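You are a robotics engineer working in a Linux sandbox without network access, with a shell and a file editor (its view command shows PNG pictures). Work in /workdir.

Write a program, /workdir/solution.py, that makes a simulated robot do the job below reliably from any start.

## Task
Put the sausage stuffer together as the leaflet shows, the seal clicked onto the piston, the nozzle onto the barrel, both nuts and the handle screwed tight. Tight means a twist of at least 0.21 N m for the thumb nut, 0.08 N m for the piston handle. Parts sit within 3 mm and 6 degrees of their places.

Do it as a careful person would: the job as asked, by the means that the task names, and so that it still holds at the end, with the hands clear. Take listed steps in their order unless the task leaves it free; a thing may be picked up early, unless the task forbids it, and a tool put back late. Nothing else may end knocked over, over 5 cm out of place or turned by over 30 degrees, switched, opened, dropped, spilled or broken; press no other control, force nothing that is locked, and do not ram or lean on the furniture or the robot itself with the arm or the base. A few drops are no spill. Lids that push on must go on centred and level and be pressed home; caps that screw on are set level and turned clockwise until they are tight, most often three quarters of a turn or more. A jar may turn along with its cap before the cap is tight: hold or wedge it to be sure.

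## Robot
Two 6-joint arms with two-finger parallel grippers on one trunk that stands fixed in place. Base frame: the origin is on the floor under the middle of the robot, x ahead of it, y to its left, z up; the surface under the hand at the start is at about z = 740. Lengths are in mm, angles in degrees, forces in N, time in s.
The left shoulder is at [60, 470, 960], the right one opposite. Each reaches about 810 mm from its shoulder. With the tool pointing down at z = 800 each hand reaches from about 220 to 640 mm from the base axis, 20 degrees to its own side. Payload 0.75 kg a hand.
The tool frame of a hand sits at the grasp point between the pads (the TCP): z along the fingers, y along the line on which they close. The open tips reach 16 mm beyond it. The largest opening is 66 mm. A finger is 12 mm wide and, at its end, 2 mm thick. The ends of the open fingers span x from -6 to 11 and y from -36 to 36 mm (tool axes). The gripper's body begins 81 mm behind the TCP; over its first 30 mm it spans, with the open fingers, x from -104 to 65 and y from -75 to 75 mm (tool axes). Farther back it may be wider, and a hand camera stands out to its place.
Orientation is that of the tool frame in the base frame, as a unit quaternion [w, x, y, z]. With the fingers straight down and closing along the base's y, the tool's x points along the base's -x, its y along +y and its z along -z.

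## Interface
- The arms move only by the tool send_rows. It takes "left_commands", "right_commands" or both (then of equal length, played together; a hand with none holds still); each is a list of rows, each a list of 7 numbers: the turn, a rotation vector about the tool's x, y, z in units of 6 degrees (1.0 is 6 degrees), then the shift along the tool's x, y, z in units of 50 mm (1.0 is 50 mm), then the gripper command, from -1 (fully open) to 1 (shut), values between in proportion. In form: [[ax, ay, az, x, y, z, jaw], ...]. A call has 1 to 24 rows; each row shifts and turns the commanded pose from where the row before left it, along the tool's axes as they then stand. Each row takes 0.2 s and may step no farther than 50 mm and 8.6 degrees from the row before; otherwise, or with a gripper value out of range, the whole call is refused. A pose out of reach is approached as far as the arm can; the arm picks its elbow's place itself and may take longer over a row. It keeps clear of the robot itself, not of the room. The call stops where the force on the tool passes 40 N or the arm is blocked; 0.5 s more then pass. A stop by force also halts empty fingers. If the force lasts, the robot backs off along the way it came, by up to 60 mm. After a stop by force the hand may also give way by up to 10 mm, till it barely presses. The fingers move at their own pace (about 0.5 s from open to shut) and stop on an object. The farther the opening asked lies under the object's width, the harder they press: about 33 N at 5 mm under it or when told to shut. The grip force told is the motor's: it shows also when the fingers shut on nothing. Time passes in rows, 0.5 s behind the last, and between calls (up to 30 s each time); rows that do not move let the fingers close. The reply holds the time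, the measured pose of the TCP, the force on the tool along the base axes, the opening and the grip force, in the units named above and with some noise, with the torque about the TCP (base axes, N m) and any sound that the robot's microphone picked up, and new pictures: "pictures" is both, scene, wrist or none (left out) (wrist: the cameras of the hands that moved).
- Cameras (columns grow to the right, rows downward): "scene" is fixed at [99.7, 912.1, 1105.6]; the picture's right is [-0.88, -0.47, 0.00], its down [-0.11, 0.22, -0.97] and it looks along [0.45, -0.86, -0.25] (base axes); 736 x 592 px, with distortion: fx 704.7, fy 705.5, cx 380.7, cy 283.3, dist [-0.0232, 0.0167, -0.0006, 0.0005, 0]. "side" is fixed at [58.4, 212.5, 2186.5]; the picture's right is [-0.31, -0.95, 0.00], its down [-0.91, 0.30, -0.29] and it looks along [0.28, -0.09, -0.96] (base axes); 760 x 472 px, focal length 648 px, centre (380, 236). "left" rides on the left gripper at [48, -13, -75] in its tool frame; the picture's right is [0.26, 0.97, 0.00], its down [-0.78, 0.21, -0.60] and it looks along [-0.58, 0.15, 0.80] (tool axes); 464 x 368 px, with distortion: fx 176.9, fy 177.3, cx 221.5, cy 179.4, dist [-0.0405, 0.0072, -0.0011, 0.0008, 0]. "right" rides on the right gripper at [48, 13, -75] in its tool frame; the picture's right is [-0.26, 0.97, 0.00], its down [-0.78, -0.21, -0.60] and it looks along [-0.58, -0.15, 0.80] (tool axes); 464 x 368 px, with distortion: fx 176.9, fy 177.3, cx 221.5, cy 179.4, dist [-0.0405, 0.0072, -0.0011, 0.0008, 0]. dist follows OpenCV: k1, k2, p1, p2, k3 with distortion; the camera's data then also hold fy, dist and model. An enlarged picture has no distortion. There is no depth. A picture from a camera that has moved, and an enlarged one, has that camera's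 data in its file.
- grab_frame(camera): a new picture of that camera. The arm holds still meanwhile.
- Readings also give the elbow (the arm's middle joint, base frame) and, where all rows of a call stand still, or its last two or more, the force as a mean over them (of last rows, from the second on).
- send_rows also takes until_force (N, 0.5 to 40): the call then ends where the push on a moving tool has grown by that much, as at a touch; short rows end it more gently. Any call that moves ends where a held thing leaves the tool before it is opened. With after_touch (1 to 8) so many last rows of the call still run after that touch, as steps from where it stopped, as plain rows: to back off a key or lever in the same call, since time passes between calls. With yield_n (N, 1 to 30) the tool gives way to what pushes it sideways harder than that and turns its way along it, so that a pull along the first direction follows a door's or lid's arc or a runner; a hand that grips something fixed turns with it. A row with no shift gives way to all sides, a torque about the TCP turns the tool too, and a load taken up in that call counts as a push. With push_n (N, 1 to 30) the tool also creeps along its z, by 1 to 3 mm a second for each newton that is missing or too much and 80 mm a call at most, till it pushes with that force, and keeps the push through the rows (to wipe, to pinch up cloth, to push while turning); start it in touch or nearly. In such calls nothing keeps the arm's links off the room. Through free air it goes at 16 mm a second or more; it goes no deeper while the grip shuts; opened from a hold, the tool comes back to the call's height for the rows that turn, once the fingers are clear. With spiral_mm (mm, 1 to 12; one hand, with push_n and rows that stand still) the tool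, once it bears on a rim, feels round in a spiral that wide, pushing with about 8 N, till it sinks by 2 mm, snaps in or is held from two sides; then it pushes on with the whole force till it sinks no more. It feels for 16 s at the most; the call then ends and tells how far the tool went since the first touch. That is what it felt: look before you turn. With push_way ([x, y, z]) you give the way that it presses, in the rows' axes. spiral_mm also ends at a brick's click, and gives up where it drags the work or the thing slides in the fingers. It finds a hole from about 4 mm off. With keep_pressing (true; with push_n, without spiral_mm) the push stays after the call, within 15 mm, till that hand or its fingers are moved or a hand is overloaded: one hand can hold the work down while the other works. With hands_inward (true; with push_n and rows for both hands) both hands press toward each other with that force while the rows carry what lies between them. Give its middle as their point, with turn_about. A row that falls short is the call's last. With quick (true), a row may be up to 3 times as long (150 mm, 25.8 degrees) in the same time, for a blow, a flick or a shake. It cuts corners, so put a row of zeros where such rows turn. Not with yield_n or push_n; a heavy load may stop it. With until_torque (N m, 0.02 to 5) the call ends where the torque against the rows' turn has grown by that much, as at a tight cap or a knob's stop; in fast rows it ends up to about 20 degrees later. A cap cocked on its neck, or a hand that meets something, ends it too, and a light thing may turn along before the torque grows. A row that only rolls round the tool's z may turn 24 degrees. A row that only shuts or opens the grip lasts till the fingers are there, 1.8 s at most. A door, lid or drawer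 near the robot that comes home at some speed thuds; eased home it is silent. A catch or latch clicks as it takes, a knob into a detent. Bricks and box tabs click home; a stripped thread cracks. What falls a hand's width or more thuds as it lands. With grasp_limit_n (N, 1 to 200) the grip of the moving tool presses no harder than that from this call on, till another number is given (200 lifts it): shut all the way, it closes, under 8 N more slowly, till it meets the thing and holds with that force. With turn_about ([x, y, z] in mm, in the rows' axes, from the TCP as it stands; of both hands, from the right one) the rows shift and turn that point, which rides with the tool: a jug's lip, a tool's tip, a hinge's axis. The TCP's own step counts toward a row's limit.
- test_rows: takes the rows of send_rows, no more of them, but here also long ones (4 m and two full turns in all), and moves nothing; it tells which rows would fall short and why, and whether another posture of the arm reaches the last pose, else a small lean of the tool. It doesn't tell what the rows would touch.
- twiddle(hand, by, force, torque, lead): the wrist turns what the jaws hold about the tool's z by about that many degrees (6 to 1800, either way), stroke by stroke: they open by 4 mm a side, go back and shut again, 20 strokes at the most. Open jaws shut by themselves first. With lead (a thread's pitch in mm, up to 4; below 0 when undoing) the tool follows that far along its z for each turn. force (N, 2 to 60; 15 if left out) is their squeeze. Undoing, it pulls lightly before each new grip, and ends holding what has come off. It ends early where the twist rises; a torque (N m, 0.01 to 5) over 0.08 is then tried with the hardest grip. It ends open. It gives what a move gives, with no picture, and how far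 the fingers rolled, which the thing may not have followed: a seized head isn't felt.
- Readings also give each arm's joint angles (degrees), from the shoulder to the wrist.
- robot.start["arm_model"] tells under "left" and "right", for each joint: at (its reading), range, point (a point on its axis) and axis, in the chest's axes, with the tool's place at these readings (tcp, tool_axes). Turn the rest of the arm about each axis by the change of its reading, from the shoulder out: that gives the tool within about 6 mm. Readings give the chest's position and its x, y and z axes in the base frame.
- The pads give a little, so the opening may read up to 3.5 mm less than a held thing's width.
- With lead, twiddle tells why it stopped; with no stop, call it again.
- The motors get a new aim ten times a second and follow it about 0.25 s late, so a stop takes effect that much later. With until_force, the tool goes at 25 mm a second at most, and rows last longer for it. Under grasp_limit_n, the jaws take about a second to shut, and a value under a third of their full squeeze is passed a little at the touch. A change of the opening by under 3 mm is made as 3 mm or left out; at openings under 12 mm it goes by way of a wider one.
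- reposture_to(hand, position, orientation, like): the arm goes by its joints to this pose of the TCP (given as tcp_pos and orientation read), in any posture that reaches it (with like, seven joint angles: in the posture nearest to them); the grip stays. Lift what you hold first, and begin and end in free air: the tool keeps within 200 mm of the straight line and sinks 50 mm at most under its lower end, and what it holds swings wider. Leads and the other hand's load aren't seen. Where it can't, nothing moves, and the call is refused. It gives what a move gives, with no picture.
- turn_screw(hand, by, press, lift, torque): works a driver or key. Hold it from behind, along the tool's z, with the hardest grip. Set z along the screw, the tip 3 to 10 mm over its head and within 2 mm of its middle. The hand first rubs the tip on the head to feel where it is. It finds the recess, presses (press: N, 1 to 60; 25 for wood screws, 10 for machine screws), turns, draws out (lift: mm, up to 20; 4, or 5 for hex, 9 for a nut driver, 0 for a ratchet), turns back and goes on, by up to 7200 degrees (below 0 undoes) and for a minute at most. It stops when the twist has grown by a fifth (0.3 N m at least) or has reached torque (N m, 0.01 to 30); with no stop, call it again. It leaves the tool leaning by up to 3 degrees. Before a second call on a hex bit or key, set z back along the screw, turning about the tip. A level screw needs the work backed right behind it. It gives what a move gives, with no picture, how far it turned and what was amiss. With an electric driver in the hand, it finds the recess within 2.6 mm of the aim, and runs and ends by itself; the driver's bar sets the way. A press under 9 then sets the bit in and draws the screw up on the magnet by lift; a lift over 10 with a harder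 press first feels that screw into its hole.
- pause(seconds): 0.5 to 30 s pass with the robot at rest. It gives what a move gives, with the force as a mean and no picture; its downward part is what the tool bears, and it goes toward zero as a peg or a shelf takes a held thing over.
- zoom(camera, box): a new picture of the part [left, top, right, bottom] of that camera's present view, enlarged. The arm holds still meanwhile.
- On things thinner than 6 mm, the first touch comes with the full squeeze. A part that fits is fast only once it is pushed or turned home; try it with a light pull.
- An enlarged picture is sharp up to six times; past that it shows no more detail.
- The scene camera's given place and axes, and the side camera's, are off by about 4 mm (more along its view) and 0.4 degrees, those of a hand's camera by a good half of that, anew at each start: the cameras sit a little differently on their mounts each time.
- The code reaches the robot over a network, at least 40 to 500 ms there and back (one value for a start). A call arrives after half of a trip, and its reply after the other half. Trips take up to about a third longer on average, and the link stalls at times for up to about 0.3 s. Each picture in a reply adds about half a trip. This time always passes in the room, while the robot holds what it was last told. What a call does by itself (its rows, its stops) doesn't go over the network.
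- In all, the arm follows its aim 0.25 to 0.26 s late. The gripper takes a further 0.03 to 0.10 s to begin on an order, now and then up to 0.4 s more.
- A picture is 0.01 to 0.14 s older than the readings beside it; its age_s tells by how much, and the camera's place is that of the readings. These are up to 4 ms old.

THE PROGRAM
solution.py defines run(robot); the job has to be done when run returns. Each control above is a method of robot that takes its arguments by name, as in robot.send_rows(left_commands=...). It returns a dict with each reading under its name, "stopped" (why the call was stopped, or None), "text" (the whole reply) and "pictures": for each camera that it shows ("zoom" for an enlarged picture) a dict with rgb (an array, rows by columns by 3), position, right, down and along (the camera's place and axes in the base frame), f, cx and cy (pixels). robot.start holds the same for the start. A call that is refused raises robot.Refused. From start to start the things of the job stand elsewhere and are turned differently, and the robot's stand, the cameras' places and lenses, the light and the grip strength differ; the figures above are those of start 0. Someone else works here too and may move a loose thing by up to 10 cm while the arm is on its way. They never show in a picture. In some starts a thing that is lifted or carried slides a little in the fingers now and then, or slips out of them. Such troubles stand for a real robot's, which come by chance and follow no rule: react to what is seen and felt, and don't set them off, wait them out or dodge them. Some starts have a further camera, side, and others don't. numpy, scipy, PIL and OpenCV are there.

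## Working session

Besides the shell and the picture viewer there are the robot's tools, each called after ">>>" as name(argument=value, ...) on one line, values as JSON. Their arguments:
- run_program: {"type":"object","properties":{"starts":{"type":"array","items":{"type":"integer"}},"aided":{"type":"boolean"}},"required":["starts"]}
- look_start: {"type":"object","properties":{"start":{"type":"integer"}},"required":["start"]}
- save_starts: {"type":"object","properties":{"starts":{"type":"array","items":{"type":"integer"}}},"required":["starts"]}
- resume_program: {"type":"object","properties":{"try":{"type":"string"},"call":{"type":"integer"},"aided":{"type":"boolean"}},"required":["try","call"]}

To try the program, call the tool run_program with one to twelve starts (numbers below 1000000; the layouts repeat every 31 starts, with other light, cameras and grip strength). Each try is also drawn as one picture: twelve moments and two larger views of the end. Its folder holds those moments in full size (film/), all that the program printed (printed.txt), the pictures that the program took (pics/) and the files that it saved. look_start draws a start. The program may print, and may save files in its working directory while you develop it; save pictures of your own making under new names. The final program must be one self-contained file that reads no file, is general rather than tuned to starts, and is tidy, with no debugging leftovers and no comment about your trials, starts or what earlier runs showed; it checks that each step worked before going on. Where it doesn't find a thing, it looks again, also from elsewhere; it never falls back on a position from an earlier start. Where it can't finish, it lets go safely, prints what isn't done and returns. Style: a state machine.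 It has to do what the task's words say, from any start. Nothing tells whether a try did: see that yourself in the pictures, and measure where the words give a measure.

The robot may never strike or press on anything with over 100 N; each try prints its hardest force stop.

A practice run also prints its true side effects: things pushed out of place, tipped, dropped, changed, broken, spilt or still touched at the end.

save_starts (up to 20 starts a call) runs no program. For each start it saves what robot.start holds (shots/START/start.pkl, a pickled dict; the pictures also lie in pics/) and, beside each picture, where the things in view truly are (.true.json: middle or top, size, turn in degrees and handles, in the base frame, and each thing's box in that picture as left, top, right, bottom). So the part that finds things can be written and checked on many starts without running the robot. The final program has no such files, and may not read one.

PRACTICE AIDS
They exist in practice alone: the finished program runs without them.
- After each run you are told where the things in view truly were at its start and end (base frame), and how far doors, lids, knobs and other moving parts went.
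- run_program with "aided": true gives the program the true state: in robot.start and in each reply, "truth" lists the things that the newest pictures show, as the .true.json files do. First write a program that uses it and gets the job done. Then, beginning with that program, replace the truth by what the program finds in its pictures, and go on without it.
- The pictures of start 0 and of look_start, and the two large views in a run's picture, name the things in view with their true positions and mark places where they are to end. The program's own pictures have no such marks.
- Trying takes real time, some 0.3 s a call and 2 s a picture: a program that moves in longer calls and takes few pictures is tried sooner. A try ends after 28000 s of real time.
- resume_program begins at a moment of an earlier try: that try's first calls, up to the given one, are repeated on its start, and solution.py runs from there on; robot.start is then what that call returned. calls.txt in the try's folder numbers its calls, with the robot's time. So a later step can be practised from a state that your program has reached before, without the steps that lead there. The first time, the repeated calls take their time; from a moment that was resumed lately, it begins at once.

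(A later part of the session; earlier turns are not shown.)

```bash
cd /workdir; ls; ls src; wc -l src/*.py; cat solution.py; for s in 100 101 102; do echo == $s; cat runs/033_start$s/log.txt | cut -c1-260 | head -80; done
```

```text
all.txt
calfit.pkl
k1.py
lay.py
layouts.pkl
mont.py
o2.py
offline.py
pics
runs
shots
solution.py
src
src_old
start0
t1.py
t10.py
t11.py
t12.py
t13.py
t14.py
t2.py
t3.py
t4.py
t5.py
t6.py
t7.py
t8.py
t9.py
v
__pycache__
arm.py
dev.py
drag.py
find.py
hands.py
harness.py
kin.py
parts.py
parts0.py
plan.py
rig.py
room.py
route.py
see.py
see0.py
shapes.py
world.py
   194 src/arm.py
    66 src/dev.py
   159 src/drag.py
   131 src/find.py
     2 src/hands.py
   101 src/harness.py
   205 src/kin.py
   115 src/parts.py
    49 src/parts0.py
   226 src/plan.py
   154 src/rig.py
   153 src/room.py
    93 src/route.py
   202 src/see.py
   123 src/see0.py
   103 src/shapes.py
   194 src/world.py
  2270 total
import sys; sys.path.insert(0,'/workdir/src')
from harness import *
def run(robot):
    job=Hands(robot); W=job.world; t0=time.time()
    for a in job.arms.values(): a.glide(shift(z=max(1050-a.pose[2,3],5))@a.pose,30)
    for h in sorted(SIDE,key=lambda h:-SIDE[h]*job.arms[h].pose[1,3]): job.park(h)
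    middle=region((440,-20),(130,220))
    job.scan('scene',['base'],middle,False)
    job.find(['base'],middle)
    B=W.pose('base')[:3,3]
    for hand,names in (('left',['barrel','nozzle','first nut']),('right',['piston','bridge','seal','handle','second nut'])):
        job.overview(B,distance=320,hands=[hand]); job.look(hand,['base']); job.look(hand,[hand])
        tray=hand+' tray'
        job.find([tray],region(B+[-20,340*SIDE[hand],0],(170,130)))
        c=W.pose(tray)[:3,3]
        job.find(names,region(c-[0,45*SIDE[hand],0],(170,210)))
    compare(job,which_layout(job)); say('clock',job.reply['clock'],'real',time.time()-t0)
== 100
  pic 1 sweep scene base f=1696 step 7.5 0.7s: 1.76 (444 -9); 1.02 (465 -46); 0.80 (501 123)
  pic 2 try scene base tilt0 level f=2507 score 0.87 n1176 s1.0 (443.6 -11.9 735.3 | yaw -20.7 tilt 0.1)
  pic 3 left f=356: base 0.81 n32 s1.7 [ 45.3 -14.8  38.7  -3.3  -3.    2.8]
  pic 4 left f=192: left 0.92 n214 s1.3 [-0.5  0.6 -2.3 -0.1 -0.3  0.1]
  pic 5 sweep left left tray f=334 step 14.3 0.1s: 2.52 (443 323); 1.31 (486 323); 0.93 (358 323)
  pic 6 try left left tray tilt0 level f=324 score 0.77 n749 s1.2 (443.9 326.8 735.6 | yaw 0.8 tilt 1.2)
  pic 7 sweep left barrel f=267 step 9.0 0.2s: 1.00 (529 382); 0.64 (415 129); 0.63 (511 190)
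  pic 8 try left barrel tilt0 level f=801 score 0.83 n450 s1.4 (527.2 386.1 744.6 | yaw 25.5 tilt 0.5)
  pic 9 try left barrel tilt0 lean f=801 score 0.84 n447 s0.8 (527.6 386.2 744.4 | yaw 23.7 tilt 0.6)
  pic 10 sweep left nozzle f=267 step 4.5 1.1s: 1.08 (437 251); 0.71 (337 255); 0.65 (555 189)
  pic 11 try left nozzle tilt0 level f=778 score 1.18 n124 s0.7 (437.7 250.5 764.4 | yaw -179.7 tilt 0.0)
  pic 12 try left nozzle tilt0 lean f=778 score 1.18 n127 s0.7 (437.5 250.3 763.6 | yaw 180.0 tilt 1.6)
  pic 13 try left nozzle tilt6 level f=778 score 1.03 n119 s1.7 (437.6 250.6 764.8 | yaw -178.4 tilt 5.8)
  pic 14 try left nozzle tilt6 lean f=778 score 1.20 n126 s2.5 (437.6 250.3 763.5 | yaw -180.0 tilt 1.3)
  pic 15 sweep left first nut f=267 step 4.5 0.0s: 0.57 (335 406); 0.54 (431 104); 0.46 (439 253)
  pic 16 try left first nut tilt0 level f=1002 score 0.50 n42 s1.0 (333.9 409.0 744.0 | yaw 30.5 tilt 0.0)
  pic 17 try left first nut tilt0 lean f=1002 score 0.45 n44 s0.8 (334.3 407.7 744.1 | yaw 29.0 tilt 2.3)
  pic 18 try left first nut tilt0 level f=1014 score 0.20 n83 s0.6 (429.6 104.9 739.9 | yaw 25.6 tilt 0.0)
  pic 19 try left first nut tilt0 lean f=1014 score 0.23 n77 s0.8 (431.1 103.3 740.2 | yaw 18.4 tilt 3.6)
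  pic 20 sweep right first nut f=297 step 4.0 0.1s: 0.79 (341 392); 0.70 (466 322); 0.51 (356 217)
  pic 21 try right first nut tilt0 level f=1049 score 0.92 n94 s2.4 (338.9 397.8 743.1 | yaw -35.8 tilt 3.2)
  pic 22 try right first nut tilt0 lean f=1049 score 0.96 n94 s2.3 (338.5 399.0 742.2 | yaw -36.5 tilt 5.0)
  pic 23 right f=238: base 0.82 n449 s2.2 [-4.2 -1.2 -0.3 -0.1  1.8 -2.2]
  pic 24 right f=193: right 0.79 n197 s1.3 [-0.4  0.9 -0.9  0.1 -0.3 -0.1]
  pic 25 sweep right right tray f=327 step 14.7 0.1s: 2.43 (429 -314); 1.34 (500 -242); 1.26 (486 -314)
  pic 26 try right right tray tilt0 level f=337 score 0.74 n737 s0.9 (430.1 -318.2 737.2 | yaw 0.1 tilt 0.4)
  pic 27 sweep right piston f=268 step 8.9 0.1s: 1.19 (518 -380); 0.65 (379 -214); 0.62 (344 -144)
  pic 28 try right piston tilt0 level f=758 score 0.86 n527 s1.4 (513.9 -378.5 747.5 | yaw -0.4 tilt 0.2)
  pic 29 try right piston tilt0 lean f=758 score 0.83 n535 s1.2 (513.2 -378.3 748.8 | yaw -0.2 tilt 1.0)
  pic 30 sweep right bridge f=268 step 8.9 0.1s: 1.73 (414 -319); 0.93 (597 -170); 0.75 (483 -477)
  pic 31 try right bridge tilt0 level f=719 score 0.96 n311 s0.5 (415.2 -318.7 743.5 | yaw 0.2 tilt 0.1)
  pic 32 try right bridge tilt0 lean f=719 score 0.96 n311 s0.4 (415.2 -318.7 743.5 | yaw 0.2 tilt 0.3)
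  pic 33 sweep right seal f=268 step 4.5 0.0s: 1.32 (516 -260); 0.35 (377 -142); 0.30 (529 -142)
  pic 34 try right seal tilt0 level f=1057 score 0.94 n483 s0.9 (515.2 -258.0 743.5 | yaw -0.2 tilt 0.1)
  pic 35 try right seal tilt0 lean f=1057 score 0.94 n483 s0.9 (515.3 -257.9 743.3 | yaw 0.5 tilt 0.5)
  pic 36 sweep right handle f=268 step 4.5 0.3s: 0.78 (320 -203); 0.44 (481 -177); 0.41 (590 -107)
  pic 37 try right handle tilt0 level f=1013 score 0.81 n251 s1.2 (319.3 -201.3 745.8 | yaw 115.2 tilt 0.0)
  pic 38 try right handle tilt0 lean f=1013 score 0.80 n251 s1.1 (319.1 -201.3 745.9 | yaw 115.0 tilt 0.3)
  pic 39 sweep right second nut f=268 step 4.5 0.0s: 0.43 (342 -243); 0.42 (337 -435); 0.41 (503 -225)
  pic 40 try right second nut tilt0 level f=1024 score 0.11 n77 s0.7 (343.0 -241.0 744.0 | yaw 29.1 tilt 0.0)
  pic 41 try right second nut tilt0 lean f=1024 score 0.13 n80 s0.6 (342.6 -241.9 744.3 | yaw 30.4 tilt 1.7)
  pic 42 try right second nut tilt0 level f=991 score 0.37 n38 s0.8 (336.2 -435.8 743.9 | yaw 21.4 tilt 0.0)
  pic 43 try right second nut tilt0 lean f=991 score 0.36 n37 s0.5 (337.1 -435.6 743.9 | yaw 24.2 tilt 0.9)
  pic 44 sweep left second nut f=298 step 4.0 0.1s: 0.88 (341 -421); 0.59 (412 -219); 0.55 (306 -164)
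  pic 45 try left second nut tilt0 level f=1035 score 0.33 n81 s0.6 (340.6 -418.8 743.7 | yaw 6.8 tilt 0.0)
  pic 46 try left second nut tilt0 lean f=1035 score 0.41 n79 s0.6 (341.6 -422.5 742.9 | yaw 11.9 tilt 3.6)
  pic 47 try left second nut tilt0 level f=1043 score 0.35 n118 s2.7 (412.9 -225.0 745.9 | yaw -10.2 tilt 0.1)
  pic 48 try left second nut tilt0 lean f=1043 score 0.35 n130 s2.5 (410.0 -219.2 749.8 | yaw -9.3 tilt 7.5)
  pic 49 sweep right second nut f=248 step 4.9 0.0s: 0.87 (330 -430); 0.41 (344 -242); 0.39 (599 -228)
  pic 50 try right second nut tilt0 level f=1002 score 0.77 n105 s3.2 (335.9 -439.2 742.2 | yaw 11.3 tilt 0.1)
  pic 51 try right second nut tilt0 lean f=1002 score 0.31 n117 s1.7 (333.1 -434.1 744.9 | yaw 30.4 tilt 1.0)
COMPARE base [ 7 -5  0] y0 t0 | left tray [ 0 10  0] y2 t0 | right tray [ 5 -1  0] y0 t0 | barrel [-6 12  0] y-152 t0 | nozzle [0 9 0] y2 t0 | seal [ 5 -5  0] y-0 t0 | piston [ 3 -5  0] y-0 t0 | bridge [ 4 -4  0] y0 t0 | first nut [ 8 -4  0] y0 t0 | second nut
clock 62.1 real 95.10286927223206
== 101
  pic 1 sweep scene base f=1768 step 7.2 0.8s: 1.56 (516 -27); 0.88 (538 -90); 0.80 (538 92)
  pic 2 try scene base tilt0 level f=2606 score 0.84 n990 s1.2 (523.9 -43.5 731.2 | yaw 156.8 tilt 0.3)
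  pic 3 left f=368: base 0.86 n47 s1.1 [ 18.   -6.5 -18.8  -2.5  -0.5  -2.1]
  pic 4 left f=194: left 0.82 n219 s2.0 [ 0.1  0.7 -3.5 -0.3 -0.4  0.1]
  pic 5 sweep left left tray f=337 step 14.1 0.1s: 2.03 (491 293); 1.17 (440 293); 0.69 (528 332)
  pic 6 try left left tray tilt0 level f=341 score 0.72 n689 s1.4 (485.0 296.2 735.8 | yaw -0.4 tilt 0.6)
  pic 7 sweep left barrel f=267 step 9.0 0.4s: 1.00 (559 354); 0.66 (542 153); 0.54 (603 109)
  pic 8 try left barrel tilt0 level f=792 score 0.78 n456 s3.3 (555.5 356.9 753.1 | yaw 23.2 tilt 1.3)
  pic 9 try left barrel tilt0 lean f=792 score 0.80 n456 s1.9 (557.0 357.0 752.4 | yaw 23.3 tilt 1.8)
  pic 10 sweep left nozzle f=267 step 4.4 1.1s: 1.05 (467 219); 0.70 (368 227); 0.60 (594 157)
  pic 11 try left nozzle tilt0 level f=788 score 1.20 n124 s0.8 (466.0 218.1 765.2 | yaw -179.7 tilt 0.0)
  pic 12 try left nozzle tilt0 lean f=788 score 1.20 n124 s0.8 (466.0 218.1 765.1 | yaw -179.7 tilt 2.7)
  pic 13 try left nozzle tilt6 level f=788 score 1.01 n122 s1.3 (465.7 218.1 764.9 | yaw -178.3 tilt 5.8)
  pic 14 try left nozzle tilt6 lean f=788 score 1.16 n129 s2.2 (466.1 218.2 765.8 | yaw -179.5 tilt 1.9)
  pic 15 sweep left first nut f=267 step 4.4 0.0s: 1.03 (557 278); 0.42 (395 221); 0.38 (374 142)
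  pic 16 try left first nut tilt0 level f=1053 score 1.09 n95 s1.1 (559.3 278.6 744.9 | yaw 1.5 tilt 0.1)
  pic 17 try left first nut tilt0 lean f=1053 score 1.09 n95 s1.1 (559.5 278.6 744.9 | yaw 1.6 tilt 1.0)
  pic 18 right f=374: base REJECT 0.00 n0 s0.0 [0. 0. 0. 0. 0. 0.]
  pic 19 right f=193: right 0.81 n193 s1.4 [ 1.  -1.2  0.6  0.2 -0.3 -0.1]
  pic 20 sweep right right tray f=509 step 9.4 0.2s: 1.54 (442 -395); 1.02 (617 -404); 0.60 (582 -450)
  pic 21 try right right tray tilt0 level f=373 score 0.87 n632 s0.8 (442.2 -393.1 735.5 | yaw -10.9 tilt 1.6)
  pic 22 sweep right piston f=267 step 9.0 0.1s: 0.66 (374 -192); 0.55 (383 -367); 0.54 (531 -332)
  pic 23 try right piston tilt0 level f=814 score 0.09 n549 s2.3 (370.3 -205.8 741.0 | yaw 27.9 tilt 0.1)
  pic 24 try right piston tilt0 lean f=814 score 0.31 n579 s1.9 (384.9 -210.3 739.3 | yaw 32.9 tilt 9.1)
  pic 25 try right piston tilt0 level f=936 score 0.07 n504 s1.1 (387.2 -371.4 744.0 | yaw -3.6 tilt 0.1)
  pic 26 try right piston tilt0 lean f=936 score 0.10 n522 s1.3 (390.1 -372.5 745.2 | yaw -8.3 tilt 3.9)
  pic 27 sweep right bridge f=267 step 9.0 0.1s: 1.44 (435 -393); 0.99 (618 -472); 0.82 (618 -420)
  pic 28 try right bridge tilt0 level f=740 score 1.01 n318 s0.6 (438.1 -392.9 744.7 | yaw -10.8 tilt 0.1)
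  pic 29 try right bridge tilt0 lean f=740 score 1.01 n318 s0.6 (438.1 -393.0 744.6 | yaw -10.7 tilt 0.6)
  pic 30 sweep right seal f=267 step 4.5 0.0s: 1.31 (538 -332); 0.34 (525 -232); 0.33 (320 -467)
  pic 31 try right seal tilt0 level f=1057 score 1.02 n479 s0.8 (537.7 -332.0 745.9 | yaw -0.6 tilt 0.3)
  pic 32 try right seal tilt0 lean f=1057 score 1.02 n480 s0.6 (537.9 -332.0 745.7 | yaw 2.8 tilt 0.7)
  pic 33 sweep right handle f=267 step 4.5 0.3s: 0.74 (411 -291); 0.46 (472 -255); 0.44 (612 -408)
  pic 34 try right handle tilt0 level f=1040 score 0.91 n258 s1.0 (409.7 -290.4 745.2 | yaw 74.6 tilt 0.2)
  pic 35 try right handle tilt0 lean f=1040 score 0.90 n258 s0.7 (409.6 -290.3 745.1 | yaw 74.6 tilt 0.5)
  pic 36 sweep right second nut f=267 step 4.5 0.0s: 0.82 (316 -334); 0.46 (516 -304); 0.41 (472 -549)
  pic 37 try right second nut tilt0 level f=1008 score 0.86 n81 s1.2 (317.0 -333.0 746.1 | yaw 30.1 tilt 0.0)
  pic 38 try right second nut tilt0 lean f=1008 score 0.92 n80 s1.1 (316.9 -333.2 746.4 | yaw 30.0 tilt 0.4)
  pic 39 sweep right piston f=313 step 7.7 0.1s: 0.73 (362 -266); 0.68 (544 -560); 0.42 (491 -560)
  pic 40 try right piston tilt0 level f=498 score 0.19 n483 s1.3 (358.8 -263.5 745.8 | yaw 39.5 tilt 0.9)
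  pic 41 try right piston tilt0 lean f=498 score 0.20 n452 s1.2 (364.6 -272.5 743.7 | yaw 30.3 tilt 6.5)
  pic 42 try right piston tilt0 level f=795 score 0.35 n408 s1.5 (541.1 -565.7 739.6 | yaw 53.6 tilt 1.3)
  pic 43 try right piston tilt0 lean f=795 score 0.38 n385 s3.4 (560.2 -602.2 738.8 | yaw 50.9 tilt 4.9)
  pic 44 sweep right piston f=258 step 9.4 0.1s: 0.97 (313 -457); 0.41 (348 -270); 0.25 (357 -373)
  pic 45 try right piston tilt0 level f=462 score 0.97 n379 s2.2 (316.2 -457.4 746.9 | yaw 52.5 tilt 0.9)
  pic 46 try right piston tilt0 lean f=462 score 0.96 n378 s1.7 (316.1 -457.4 746.9 | yaw 52.7 tilt 0.9)
COMPARE base [-4  6  0] y-0 t0 | left tray [ 7 -3  0] y-1 t0 | right tray [ 2 -2  0] y1 t0 | barrel [ 4 -6  0] y-158 t0 | nozzle [ 3 -5  0] y-1 t0 | seal [0 0 0] y0 t0 | piston [ 2 -1  0] y1 t0 | bridge [ 0 -2  0] y1 t0 | first nut [ 4 -7  0] y-0 t0 | second n
clock 40.2 real 73.33621954917908
== 102
  pic 1 sweep scene base f=1832 step 7.0 0.7s: 1.26 (443 71); 0.96 (443 -188); 0.96 (389 50)
  pic 2 try scene base tilt0 level f=2382 score 0.90 n996 s1.5 (451.5 58.5 734.9 | yaw -139.7 tilt 0.2)
  pic 3 left f=198: base 0.95 n373 s1.4 [15.9 -7.4  3.   0.2 -3.3 -0.4]
  pic 4 left f=192: left 0.86 n216 s1.7 [-0.  -1.3 -2.9 -0.2 -0.3  0.1]
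  pic 5 sweep left left tray f=506 step 9.4 0.2s: 1.23 (431 369); 0.99 (518 359); 0.75 (370 387)
  pic 6 try left left tray tilt0 level f=342 score 0.69 n600 s0.9 (430.8 368.8 742.2 | yaw -5.0 tilt 0.0)
  pic 7 sweep left barrel f=264 step 9.0 0.2s: 1.01 (492 425); 0.59 (326 232); 0.52 (413 223)
  pic 8 try left barrel tilt0 level f=793 score 0.85 n464 s0.7 (489.4 424.8 743.7 | yaw 63.1 tilt 0.1)
  pic 9 try left barrel tilt0 lean f=793 score 0.84 n467 s0.6 (489.5 424.8 743.6 | yaw 62.5 tilt 0.1)
  pic 10 sweep left nozzle f=264 step 4.5 1.1s: 1.01 (391 299); 0.66 (291 299); 0.48 (322 489)
  pic 11 try left nozzle tilt0 level f=696 score 1.19 n110 s0.7 (389.8 298.2 764.8 | yaw 175.0 tilt 0.0)
  pic 12 try left nozzle tilt0 lean f=696 score 1.19 n110 s0.7 (389.8 298.1 764.3 | yaw 174.9 tilt 1.2)
  pic 13 try left nozzle tilt6 level f=696 score 0.94 n108 s0.9 (389.9 298.1 763.8 | yaw 176.1 tilt 5.8)
  pic 14 try left nozzle tilt6 lean f=696 score 1.21 n108 s2.2 (389.8 298.2 764.5 | yaw 175.0 tilt 0.4)
  pic 15 sweep left first nut f=264 step 4.5 0.0s: 1.02 (533 306); 0.54 (393 301); 0.47 (428 428)
  pic 16 try left first nut tilt0 level f=1058 score 1.07 n93 s0.5 (534.3 305.6 742.7 | yaw -5.8 tilt 0.0)
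  pic 17 try left first nut tilt0 lean f=1058 score 1.08 n93 s0.5 (534.5 305.5 742.3 | yaw -5.9 tilt 0.2)
  pic 18 right f=334: base 0.61 n59 s0.9 [-19.6  12.2  13.6  -0.8   1.   -2.3]
  pic 19 right f=192: right 0.72 n202 s1.3 [-1.3  0.8 -0.9  0.  -0.3 -0. ]
  pic 20 sweep right right tray f=357 step 13.4 0.1s: 1.67 (431 -259); 1.51 (368 -259); 0.80 (545 -220)
  pic 21 try right right tray tilt0 level f=334 score 0.56 n734 s1.4 (434.5 -253.9 741.0 | yaw 2.9 tilt 0.6)
  pic 22 sweep right piston f=267 step 9.0 0.1s: 1.00 (461 -300); 0.71 (461 -195); 0.52 (357 -90)
  pic 23 try right piston tilt0 level f=821 score 0.75 n546 s1.9 (465.2 -298.0 740.4 | yaw -4.8 tilt 0.8)
  pic 24 try right piston tilt0 lean f=821 score 0.80 n552 s1.1 (464.9 -298.0 741.0 | yaw -4.3 tilt 1.3)
  pic 25 sweep right bridge f=267 step 9.1 0.1s: 1.27 (374 -274); 1.07 (557 -222); 0.92 (566 -292)
  pic 26 try right bridge tilt0 level f=669 score 1.01 n285 s1.3 (372.1 -272.6 742.4 | yaw 14.6 tilt 0.4)
  pic 27 try right bridge tilt0 lean f=669 score 1.03 n218 s0.7 (372.6 -272.7 742.8 | yaw 14.7 tilt 3.3)
  pic 28 sweep right seal f=267 step 4.5 0.0s: 1.27 (462 -199); 0.32 (458 -82); 0.25 (376 -86)
  pic 29 try right seal tilt0 level f=1038 score 0.94 n497 s1.3 (461.9 -196.4 742.6 | yaw 0.3 tilt 0.2)
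  pic 30 try right seal tilt0 lean f=1038 score 0.95 n497 s1.1 (461.9 -196.3 742.5 | yaw 0.6 tilt 1.1)
  pic 31 sweep right handle f=267 step 4.6 0.3s: 0.39 (413 -123); 0.35 (544 -263); 0.35 (598 -330)
  pic 32 try right handle tilt0 level f=1020 score 0.23 n243 s0.9 (413.2 -121.1 743.9 | yaw 2.9 tilt 0.0)
  pic 33 try right handle tilt0 lean f=1020 score 0.23 n244 s1.0 (414.5 -121.9 744.8 | yaw 1.9 tilt 3.0)
  pic 34 try right handle tilt0 level f=1048 score 0.28 n213 s1.4 (540.1 -262.2 744.4 | yaw 93.0 tilt 0.0)
  pic 35 try right handle tilt0 lean f=1048 score 0.25 n212 s1.4 (540.9 -263.5 744.5 | yaw 93.9 tilt 2.9)
  pic 36 sweep right second nut f=267 step 4.6 0.0s: 0.34 (553 -348); 0.34 (476 -222); 0.31 (490 -403)
  pic 37 try right second nut tilt0 level f=1011 score 0.14 n68 s1.4 (549.1 -347.4 744.3 | yaw 17.3 tilt 0.0)
  pic 38 try right second nut tilt0 lean f=1011 score 0.12 n70 s1.3 (549.8 -347.9 744.9 | yaw 13.6 tilt 3.3)
  pic 39 try right second nut tilt0 level f=1046 score 0.18 n87 s0.9 (475.3 -219.8 744.0 | yaw 16.3 tilt 0.0)
  pic 40 try right second nut tilt0 lean f=1046 score 0.21 n89 s1.0 (475.6 -220.1 744.1 | yaw 15.4 tilt 2.6)
  pic 41 sweep left handle f=298 step 4.0 0.3s: 0.40 (549 -340); 0.39 (552 -240); 0.38 (267 -192)
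  pic 42 try left handle tilt0 level f=1047 score 0.28 n162 s1.8 (554.6 -345.2 743.2 | yaw 91.0 tilt 0.0)
  pic 43 try left handle tilt0 lean f=1047 score 0.27 n163 s1.6 (551.7 -343.9 745.0 | yaw 88.6 tilt 3.0)
  pic 44 try left handle tilt0 level f=1046 score 0.32 n198 s0.7 (550.7 -239.5 746.4 | yaw 90.1 tilt 0.2)
  pic 45 try left handle tilt0 lean f=1046 score 0.29 n199 s0.8 (548.9 -237.3 747.1 | yaw 88.6 tilt 3.0)
  pic 46 sweep left second nut f=298 step 4.0 0.1s: 0.51 (267 -188); 0.36 (490 -180); 0.35 (404 -352)
  pic 47 try left second nut tilt0 level f=1030 score 0.22 n105 s3.6 (258.6 -187.4 739.8 | yaw 36.6 tilt 0.0)
  pic 48 try left second nut tilt0 lean f=1030 score 0.18 n106 s3.0 (261.4 -185.2 742.2 | yaw 38.4 tilt 5.4)
  pic 49 try left second nut tilt0 level f=1030 score 0.18 n108 s1.0 (272.3 -205.5 744.2 | yaw -21.7 tilt 0.0)
  pic 50 try left second nut tilt0 lean f=1030 score 0.20 n109 s1.4 (273.2 -204.8 745.0 | yaw -20.1 tilt 4.3)
  pic 51 sweep right handle f=251 step 4.8 0.2s: 0.40 (589 -24); 0.40 (541 -253); 0.38 (268 -374)
  pic 52 try right handle tilt0 level f=1040 score 0.22 n159 s2.1 (599.8 -21.8 739.4 | yaw 131.8 tilt 0.1)
  pic 53 try right handle tilt0 lean f=1040 score 0.24 n161 s2.3 (594.6 -22.9 741.8 | yaw 138.1 tilt 3.8)
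  pic 54 try right handle tilt0 level f=1060 score 0.28 n186 s0.2 (540.0 -252.7 744.4 | yaw 92.8 tilt 0.0)
  pic 55 try right handle tilt0 lean f=1060 score 0.30 n189 s0.9 (543.6 -252.2 741.0 | yaw 91.5 tilt 4.3)
  pic 56 sweep right second nut f=251 step 4.8 0.0s: 0.91 (268 -379); 0.57 (603 -197); 0.47 (603 -271)
  pic 57 try right second nut tilt0 level f=979 score 1.00 n113 s1.4 (267.8 -375.9 743.0 | yaw 26.1 tilt 0.4)
  pic 58 try right second nut tilt0 lean f=979 score 1.02 n112 s1.1 (267.5 -376.1 743.2 | yaw 25.6 tilt 1.7)
COMPARE base [ 2 -2  0] y0 t0 | BAD left tray [29 -4  0] y-0 t0 | BAD right tray [40 13  0] y2 t0 | barrel [ 1 -1  0] y-112 t0 | nozzle [ 3 -1  0] y-0 t0 | BAD seal [-16  11   0] y0 t0 | BAD piston [-12  11   0] y1 t0 | BAD bridge [-12   9   0] y2 t0 | first n
clock 68.8 real 104.81313490867615
```

```bash
cd /workdir/src; cat kin.py shapes.py parts.py
```

```text
import copy
import math
from collections import Counter, namedtuple

import numpy as np
import cv2
from scipy.spatial.transform import Rotation

# ---------------------------------------------------------------- geometry

UP = np.array([0.0, 0.0, 1.0])


def unit(v):
    v = np.asarray(v, float)
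    return v / np.linalg.norm(v, axis=-1, keepdims=True)


def cross(a, b):
    return a[..., [1, 2, 0]] * b[..., [2, 0, 1]] - a[..., [2, 0, 1]] * b[..., [1, 2, 0]]


def wrap(deg):
    return (deg + 180.0) % 360.0 - 180.0


def heading(deg):
    return np.array([np.cos(np.radians(deg)), np.sin(np.radians(deg)), 0.0])


def bearing(v):
    return float(np.degrees(np.arctan2(v[1], v[0])))


def turn(rotvec):
    """Rotation matrix of a rotation vector in degrees."""
    return cv2.Rodrigues(np.radians(np.asarray(rotvec, float)))[0]


def rotvec(R):
    v = np.array([R[2, 1] - R[1, 2], R[0, 2] - R[2, 0], R[1, 0] - R[0, 1]]) / 2
    sine, cosine = np.linalg.norm(v), (np.trace(R[:3, :3]) - 1) / 2
    if cosine < -0.99:
        return Rotation.from_matrix(R[:3, :3]).as_rotvec(degrees=True)
    return v * np.degrees(np.arctan2(sine, cosine) / max(sine, 1e-12))


def frame(p=(0, 0, 0), R=None):
    T = np.eye(4)
    T[:3, 3] = p
    if R is not None:
        T[:3, :3] = R[:3, :3]
    return T


def shift(x=0.0, y=0.0, z=0.0):
    return frame((x, y, z))


def rx(deg):
    c, s = math.cos(math.radians(deg)), math.sin(math.radians(deg))
    return np.array([[1, 0, 0, 0], [0, c, -s, 0], [0, s, c, 0], [0, 0, 0, 1.0]])


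def ry(deg):
    c, s = math.cos(math.radians(deg)), math.sin(math.radians(deg))
    return np.array([[c, 0, s, 0], [0, 1, 0, 0], [-s, 0, c, 0], [0, 0, 0, 1.0]])


def rz(deg):
    c, s = math.cos(math.radians(deg)), math.sin(math.radians(deg))
    return np.array([[c, -s, 0, 0], [s, c, 0, 0], [0, 0, 1, 0], [0, 0, 0, 1.0]])


def inv(T):
    return frame(-T[:3, :3].T @ T[:3, 3], T[:3, :3].T)


def apply(T, points):
    return np.asarray(points, float) @ T[:3, :3].T + T[:3, 3]


def blend(A, B, s):
    R = A[:3, :3] @ turn(s * rotvec(A[:3, :3].T @ B[:3, :3]))
    return frame((1 - s) * A[:3, 3] + s * B[:3, 3], R)


def gap(A, B):
    """Distance (mm) and angle (degrees) between two frames."""
    return (float(np.linalg.norm(A[:3, 3] - B[:3, 3])),
            float(np.linalg.norm(rotvec(A[:3, :3].T @ B[:3, :3]))))


def twist(d):
    """Frame of a small shift (mm) and turn (degrees)."""
    return frame(d[:3], turn(d[3:]))


def untwist(T):
    return np.r_[T[:3, 3], rotvec(T)]


def carry(L):
    """Matrix that takes a small twist of a frame to that of the frame L fixed in it."""
    Rt, A = L[:3, :3].T, np.zeros((6, 6))
    A[:3, :3] = A[3:, 3:] = Rt
    A[:3, 3:] = Rt @ np.radians(cross(np.eye(3), L[:3, 3])).T
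    return A


def about(point, R):
    """The rotation R about a point."""
    return frame(point) @ frame(R=R) @ frame(-np.asarray(point, float))


def swing(a, b):
    """The smallest rotation that takes the direction a to b."""
    axis = cross(unit(a), unit(b))
    sine = np.linalg.norm(axis)
    return turn(axis / max(sine, 1e-9) * np.degrees(np.arctan2(sine, unit(a) @ unit(b))))


def yaw_of(T):
    return bearing(T[:3, 0])


def tilt_of(T):
    return float(np.degrees(np.arccos(np.clip(T[2, 2], -1, 1))))


# -------------------------------------------------------------- kinematics

SIDE = {"left": 1.0, "right": -1.0}
OTHER = {"left": "right", "right": "left"}
UPPER_ARM = np.array([59.55, 0.0, 300.0])
FOREARM = 300.0
WRIST_TO_TCP = 199.7
JOINT_LOW = np.array([-175.0, -104.0, 2.0, -175.0, -105.0, -175.0])
JOINT_HIGH = np.array([175.0, 70.0, 178.0, 175.0, 126.0, 175.0])


def shoulder(hand):
    return np.array([60.0, 470.0 * SIDE[hand], 960.0])


def chain(hand, q):
    """Tool frame, and a point and the axis of every joint, at the angles q."""
    s = -SIDE[hand]
    waist = frame(shoulder(hand)) @ rz(s * q[0])
    elbow = waist @ ry(q[1]) @ frame(UPPER_ARM) @ ry(q[2] - 90)
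    wrist = elbow @ shift(FOREARM) @ rx(s * q[3]) @ ry(q[4])
    tool = wrist @ rx(s * q[5]) @ shift(WRIST_TO_TCP) @ ry(90)
    points = [waist[:3, 3]] * 2 + [elbow[:3, 3]] + [wrist[:3, 3]] * 3
    axes = [s * UP, waist[:3, 1], waist[:3, 1], s * elbow[:3, 0], wrist[:3, 1], s * wrist[:3, 0]]
    return tool, np.array(points), np.array(axes)


def forward(hand, q):
    return chain(hand, q)[0]


def jacobian(hand, q, point=None):
    """Shift (mm) of a point on the tool, and its turn (degrees), per degree of each joint."""
    tool, points, axes = chain(hand, q)
    point = tool[:3, 3] if point is None else point
    return np.vstack([np.radians(cross(axes, point - points)).T, axes.T])


def inverses(hand, T):
    """Elbow-up joint angles for an array of tool frames; not a number where out of reach."""
    w = T[..., :3, 3] - WRIST_TO_TCP * T[..., :3, 2] - shoulder(hand)
    a, d = np.linalg.norm(UPPER_ARM), np.linalg.norm(w, axis=-1)
    d = np.where((d > 60) & (d < a + FOREARM - 0.5), d, np.nan)
    crank = math.atan2(UPPER_ARM[0], UPPER_ARM[2])
    waist = np.arctan2(w[..., 1], w[..., 0])
    upper = np.arccos(w[..., 2] / d) - np.arccos((a * a + d * d - FOREARM ** 2) / (2 * a * d)) - crank
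    elbow = np.arccos((d * d - a * a - FOREARM ** 2) / (2 * a * FOREARM)) + crank
    x, y, z = T[..., 0, :3], T[..., 1, :3], T[..., 2, :3]
    c, s, dip = np.cos(waist)[..., None], np.sin(waist)[..., None], (upper + elbow)[..., None]
    outward, across = c * x + s * y, c * y - s * x
    along, normal = np.sin(dip) * outward + np.cos(dip) * z, np.sin(dip) * z - np.cos(dip) * outward
    roll, pitch = np.arctan2(across[..., 2], -normal[..., 2]), np.arccos(np.clip(along[..., 2], -1, 1))
    spin, sign = np.arctan2(along[..., 1], -along[..., 0]), -SIDE[hand]
    return np.degrees(np.stack([sign * waist, upper, elbow, sign * roll, pitch, sign * spin], -1))


def inverse(hand, T, near=None):
    """The joint angles for a tool frame (nearest to `near`), or None if it is out of reach."""
    q = inverses(hand, T)
    if np.isnan(q).any():
        return None
    if near is None:
        return q
    return min((q, flipped(q)), key=lambda c: abs(c[3] - near[3]) + abs(c[4] - near[4]))


def flipped(q):
    """The other wrist posture with the same tool frame."""
    return np.array([*q[:3], wrap(q[3] + 180), -q[4], wrap(q[5] + 180)])


def tool_frame(p, camera_side, lean=0.0):
    """Tool at p, fingers down, its x (the camera's side) towards the bearing `camera_side`.
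    With `lean` the gripper's body leans over to the camera's side (below 0: away from it)."""
    return frame(p) @ rz(camera_side) @ ry(lean) @ rx(180)
from kin import *

# ------------------------------------------------------------------ shapes

RED, BLACK, WHITE, STEEL, HIDDEN = range(5)


def revolve(profile, n=48, T=np.eye(4)):
    """Rings of a body of revolution about z; the profile (r, z) runs up its outside."""
    a = np.linspace(0, 2 * np.pi, n, endpoint=False)
    return np.array([apply(T, np.c_[r * np.cos(a), r * np.sin(a), np.full(n, z)]) for r, z in profile])


def extrude(levels, T=np.eye(4)):
    """Rings of a capped solid from (outline, z) pairs, lowest first; outlines run anticlockwise."""
    rings = [np.c_[np.asarray(o, float), np.full(len(o), z)] for o, z in levels]
    caps = [np.tile(r.mean(0), (len(r), 1)) for r in (rings[0], rings[-1])]
    return apply(T, np.array([caps[0], *rings, caps[1]]))


def oblong(hx, hy, r, n=7):
    points = []
    for k, (sx, sy) in enumerate(((1, 1), (-1, 1), (-1, -1), (1, -1))):
        a = np.radians(90 * k + np.linspace(0, 90, n))
        points += list(np.c_[sx * (hx - r) + r * np.cos(a), sy * (hy - r) + r * np.sin(a)])
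    return np.array(points)


def rectangle(x0, x1, y0, y1):
    return [(x1, y0), (x1, y1), (x0, y1), (x0, y0)]


def block(x0, x1, y0, y1, z0, z1, T=np.eye(4)):
    return extrude([(rectangle(x0, x1, y0, y1), z) for z in (z0, z1)], T)


class Mesh:
    """A solid made of lofted rings, with the edges that can show in a picture."""

    def __init__(self, *lofts):
        triangles, edges, colours, surface = [], [], [], []
        for rings, colour in lofts:
            a, d = rings[:-1], rings[1:]
            b, c = np.roll(a, -1, 1), np.roll(d, -1, 1)
            normal = np.cross(c - a, d - b)
            normal /= np.linalg.norm(normal, axis=-1, keepdims=True) + 1e-12
            for corners in ((a, b, c), (a, c, d)):
                triangles.append(np.stack(corners, 2).reshape(-1, 3, 3))
                colours.append(np.full(len(triangles[-1]), colour))
            closed = np.allclose(rings[0], rings[-1])
            rim = np.stack([a, b, normal, np.roll(normal, 1, 0)], 2)[0 if closed else 1:]
            seam = np.stack([a, d, normal, np.roll(normal, 1, 1)], 2)
            if colour != HIDDEN:
                for group in (rim, seam):
                    edges.append(group.reshape(-1, 4, 3))
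                    surface.append(np.full(len(edges[-1]), colour))
        triangles, colours = np.concatenate(triangles), np.concatenate(colours)
        normal = np.cross(triangles[:, 1] - triangles[:, 0], triangles[:, 2] - triangles[:, 0])
        keep = np.linalg.norm(normal, axis=1) > 1e-6
        self.triangles, self.normals, self.colours = triangles[keep], normal[keep], colours[keep]
        edges = np.concatenate(edges) if edges else np.zeros((0, 4, 3))
        surface = np.concatenate(surface) if surface else np.zeros(0, int)
        bend = np.einsum("ij,ij->i", edges[:, 2], edges[:, 3])
        keep = ((np.linalg.norm(edges[:, 1] - edges[:, 0], axis=1) > 1e-6) & (bend < 0.99999)
                & (np.linalg.norm(edges[:, 2:], axis=2).min(1) > 0.5))
        self.edges, self.edge_colours, self.sharp = edges[keep], surface[keep], bend[keep] < 0.8
        corners = self.triangles.reshape(-1, 3)
        self.low, self.high = corners.min(0), corners.max(0)
        self.middle = (self.low + self.high) / 2
        self.radius = float(np.linalg.norm(corners - self.middle, axis=1).max())

    def outline(self, eye, spacing):
        """Points on the creases and contours seen from `eye`, `spacing` (an angle) apart:
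        their places, tangents, outward directions, colours and whether they are contours."""
        a, b, n1, n2 = self.edges.transpose(1, 0, 2)
        view = eye - (a + b) / 2
        front1, front2 = np.einsum("ij,ij->i", n1, view) > 0, np.einsum("ij,ij->i", n2, view) > 0
        contour = front1 != front2
        shown = np.flatnonzero(contour | (self.sharp & front1))
        view = view[shown]
        span = np.linalg.norm(np.cross((b - a)[shown], view), axis=1) / np.einsum("ij,ij->i", view, view)
        span = np.minimum(span, 2.0)
        end = np.cumsum(span)
        at = np.arange(spacing / 2, end[-1] if len(end) else 0, spacing)
        k = np.searchsorted(end, at)
        i = shown[k]
        points = b[i] + (a[i] - b[i]) * ((end[k] - at) / span[k])[:, None]
        return points, unit(b[i] - a[i]), unit(n1[i] + n2[i] + 1e-9), self.edge_colours[i], contour[i]

    def hides(self, eye, points):
        """Which of the points lie behind this solid for the eye."""
        rays = points - eye
        along = np.clip((rays @ (self.middle - eye)) / np.einsum("ij,ij->i", rays, rays), 0, 1)
        near = np.flatnonzero(np.linalg.norm(eye + along[:, None] * rays - self.middle, axis=1) < self.radius)
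        hidden = np.zeros(len(points), bool)
        corners = self.triangles - eye
        corners = corners[np.einsum("ij,ij->i", self.normals, corners[:, 0]) < -1e-6]
        if len(near) and len(corners):
            M = np.linalg.inv(corners.transpose(0, 2, 1)).astype(np.float32)
            r = rays[near].T.astype(np.float32)
            u, v, w = M[:, 0] @ r, M[:, 1] @ r, M[:, 2] @ r
            hidden[near] = ((np.minimum(np.minimum(u, v), w) >= 0) & (u + v + w > 1)).any(0)
        return hidden
from shapes import *

# ------------------------------------------------------------------- parts

TABLE, TRAY_FLOOR = 740.0, 744.0
FEET, PLATE, CUP_FLOOR, CUP_TOP = 4.0, 18.0, 19.0, 52.0
POST_Y, POST_SHOULDER, STUD_TOP = 75.0, 150.0, 172.0
OUTLET_Z, COLLAR_X, SPIGOT_X, BARREL_TOP = 22.0, 55.0, 74.0, 110.0
FLANGE, HUB_TOP, ROD_TOP, PISTON_TOP = 8.0, 20.0, 175.0, 184.0
BRIDGE_THICKNESS, NUT_SEAT = 14.0, 164.0


def base_mesh():
    """Origin on the table under the cup; x out of the slot, y along the posts."""
    section = ((40.8, PLATE), (40.8, CUP_TOP), (47.2, CUP_TOP), (47.2, PLATE))
    cup = np.array([[r * heading(a + s * (360 - 2 * a)) + z * UP
                     for r, z in section for a in [np.degrees(np.arcsin(11.9 / r))]]
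                    for s in np.linspace(0, 1, 45)])
    cup = np.array([np.tile(cup[0].mean(0), (4, 1)), *cup, np.tile(cup[-1].mean(0), (4, 1))])
    edge = oblong(62.5, 100, 19.5)
    post = [(0, PLATE), (8, PLATE), (8, POST_SHOULDER), (3.9, POST_SHOULDER),
            (3.9, STUD_TOP - 1), (2.9, STUD_TOP), (0, STUD_TOP)]
    return Mesh((extrude([(edge, FEET), (edge, PLATE - 1), (oblong(61.5, 99, 18.5), PLATE)]), RED), (cup, RED),
                *[(revolve(post, 24, shift(y=y)), STEEL) for y in (POST_Y, -POST_Y)])


def barrel_mesh():
    """Origin in the middle of its bottom; x along the outlet."""
    body = [(0, 0), (40, 0), (40, 108), (42.5, 108), (42.5, BARREL_TOP), (37.9, BARREL_TOP), (37.9, 4), (0, 4)]
    outlet = [(11, 39), (11, 50), (14.5, 50), (14.5, COLLAR_X), (11, COLLAR_X), (11, SPIGOT_X - 1.2),
              (9.8, SPIGOT_X), (7.9, SPIGOT_X), (7.9, 40), (0, 40)]
    return Mesh((revolve(body), STEEL), (revolve(outlet, 24, shift(z=OUTLET_Z) @ ry(90)), STEEL))


def nozzle_mesh():
    """Origin in the wide mouth; x towards the thin end."""
    wall = [(11.3, 0), (15, 0), (15, 26), (9.5, 40), (7.5, 100), (6.1, 100), (6.1, 40), (11.3, 26), (11.3, 0)]
    return Mesh((revolve(wall, 32, ry(90)), WHITE))


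def piston_mesh():
    """Origin in the middle of its face; x towards a corner of the six-sided rod."""
    head = [(0, 0), (34, 0), (36, 2), (36, FLANGE), (29, FLANGE), (29, HUB_TOP - 1.5), (27.5, HUB_TOP), (0, HUB_TOP)]
    rod = [(0, HUB_TOP), (8, HUB_TOP), (8, ROD_TOP), (0, ROD_TOP)]
    stud = [(3.9, ROD_TOP), (3.9, PISTON_TOP - 1), (2.9, PISTON_TOP), (0, PISTON_TOP)]
    return Mesh((revolve(head), WHITE), (revolve(rod, 6), STEEL), (revolve(stud, 16), STEEL))


def seal_mesh():
    return Mesh((revolve([(29.3, 0), (35.5, 0), (36.5, 1), (36.5, 11), (35.5, 12), (29.3, 12), (29.3, 0)]), RED))


def bridge_mesh():
    """Origin under the middle hole; y along its length."""
    edge, top = oblong(17, 93, 16.5), BRIDGE_THICKNESS
    holes = [(revolve([(r + 0.01, top), (r, top), (r, top - 1)], 24, shift(y=y)), STEEL)
             for r, y in ((8.9, 0), (4.9, POST_Y), (4.9, -POST_Y))]
    return Mesh((extrude([(edge, 0), (edge, top)]), RED), *holes)


def nut_mesh():
    """Origin under the thread; x towards one of the six lobes."""
    lobes = np.array([(15 + np.cos(np.radians(6 * a))) * heading(a)[:2] for a in np.arange(0, 360, 7.5)])
    return Mesh((revolve([(0, 0), (10, 0), (10, 7)], 24), STEEL),
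                (extrude([(lobes, 7), (lobes, 18), (lobes / 2, 19.7)]), BLACK))


def handle_mesh():
    """Origin under the thread; x along the bar."""
    bar = [(0, -50), (6, -50), (8.5, -47.5), (8.5, 47.5), (6, 50), (0, 50)]
    return Mesh((revolve([(0, 0), (13, 0), (13, 28), (11, 30), (0, 30)], 32), BLACK),
                (revolve(bar, 24, shift(z=20) @ ry(90)), BLACK))


def tray_mesh():
    levels = [(0.5, 0), (0, 8), (1.5, 10), (3.5, 10), (5, 4)]
    return Mesh((extrude([(oblong(160 - d, 140 - d, 20 - d), z) for d, z in levels]), STEEL))


# Sections of a finger: z, least and greatest x, inner and outer y.
FINGER = np.array([(-76, -20.5, 20.5, 8.5, 27.5), (-57, -20.5, 20.5, 7.5, 27.5), (-55, -24.8, 24.9, 7.3, 27.5),
                   (-50, -28, 28.2, 7.2, 27.3), (-46.8, -27.3, 26.4, 6.65, 26.5), (-36.2, -23.1, 17.6, 5.5, 24.9),
                   (-28, -19.7, 16.2, 4.6, 21.8), (16, -1.7, 8.4, -0.3, 1.36)])
TIP_X, TIP_Z, WIDEST = 2.5, 16.0, 66.0


def finger_mesh(side):
    def loft(sections):
        return extrude([(rectangle(x0, x1, *sorted((side * y0, side * y1))), z) for z, x0, x1, y0, y1 in sections])
    return Mesh((loft(FINGER[:-2]), HIDDEN), (loft(FINGER[-3:]), STEEL))


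MESH = {"base": base_mesh(), "barrel": barrel_mesh(), "nozzle": nozzle_mesh(), "piston": piston_mesh(),
        "seal": seal_mesh(), "bridge": bridge_mesh(), "nut": nut_mesh(), "handle": handle_mesh(),
        "tray": tray_mesh()}
FINGER_MESH = {side: finger_mesh(side) for side in (1, -1)}


def gripper_mesh(hand):
    y = -12.6 * (1 if hand == "left" else -1)
    blocks = [block(-23, 23, -76, 76, -101, -76), block(-38, 25, -22, 22, -200, -101), block(25, 65, y - 12, y + 12, -100, -80),
              block(-23.5, 23.5, -24, 24, -14, 14, shift(-88, 0, -121) @ ry(27)), block(-72, -38, -22, 22, -140, -112)]
    return Mesh(*[(rings, HIDDEN) for rings in blocks])


GRIPPER_MESH = {hand: gripper_mesh(hand) for hand in SIDE}
LINK_MESH = Mesh((block(-28, 28, -28, 28, -30, 330), HIDDEN))


def kind_of(name):
    return name.split()[-1]


def fingers(opening):
    return [(FINGER_MESH[side], shift(y=side * opening / 2)) for side in (1, -1)]
```

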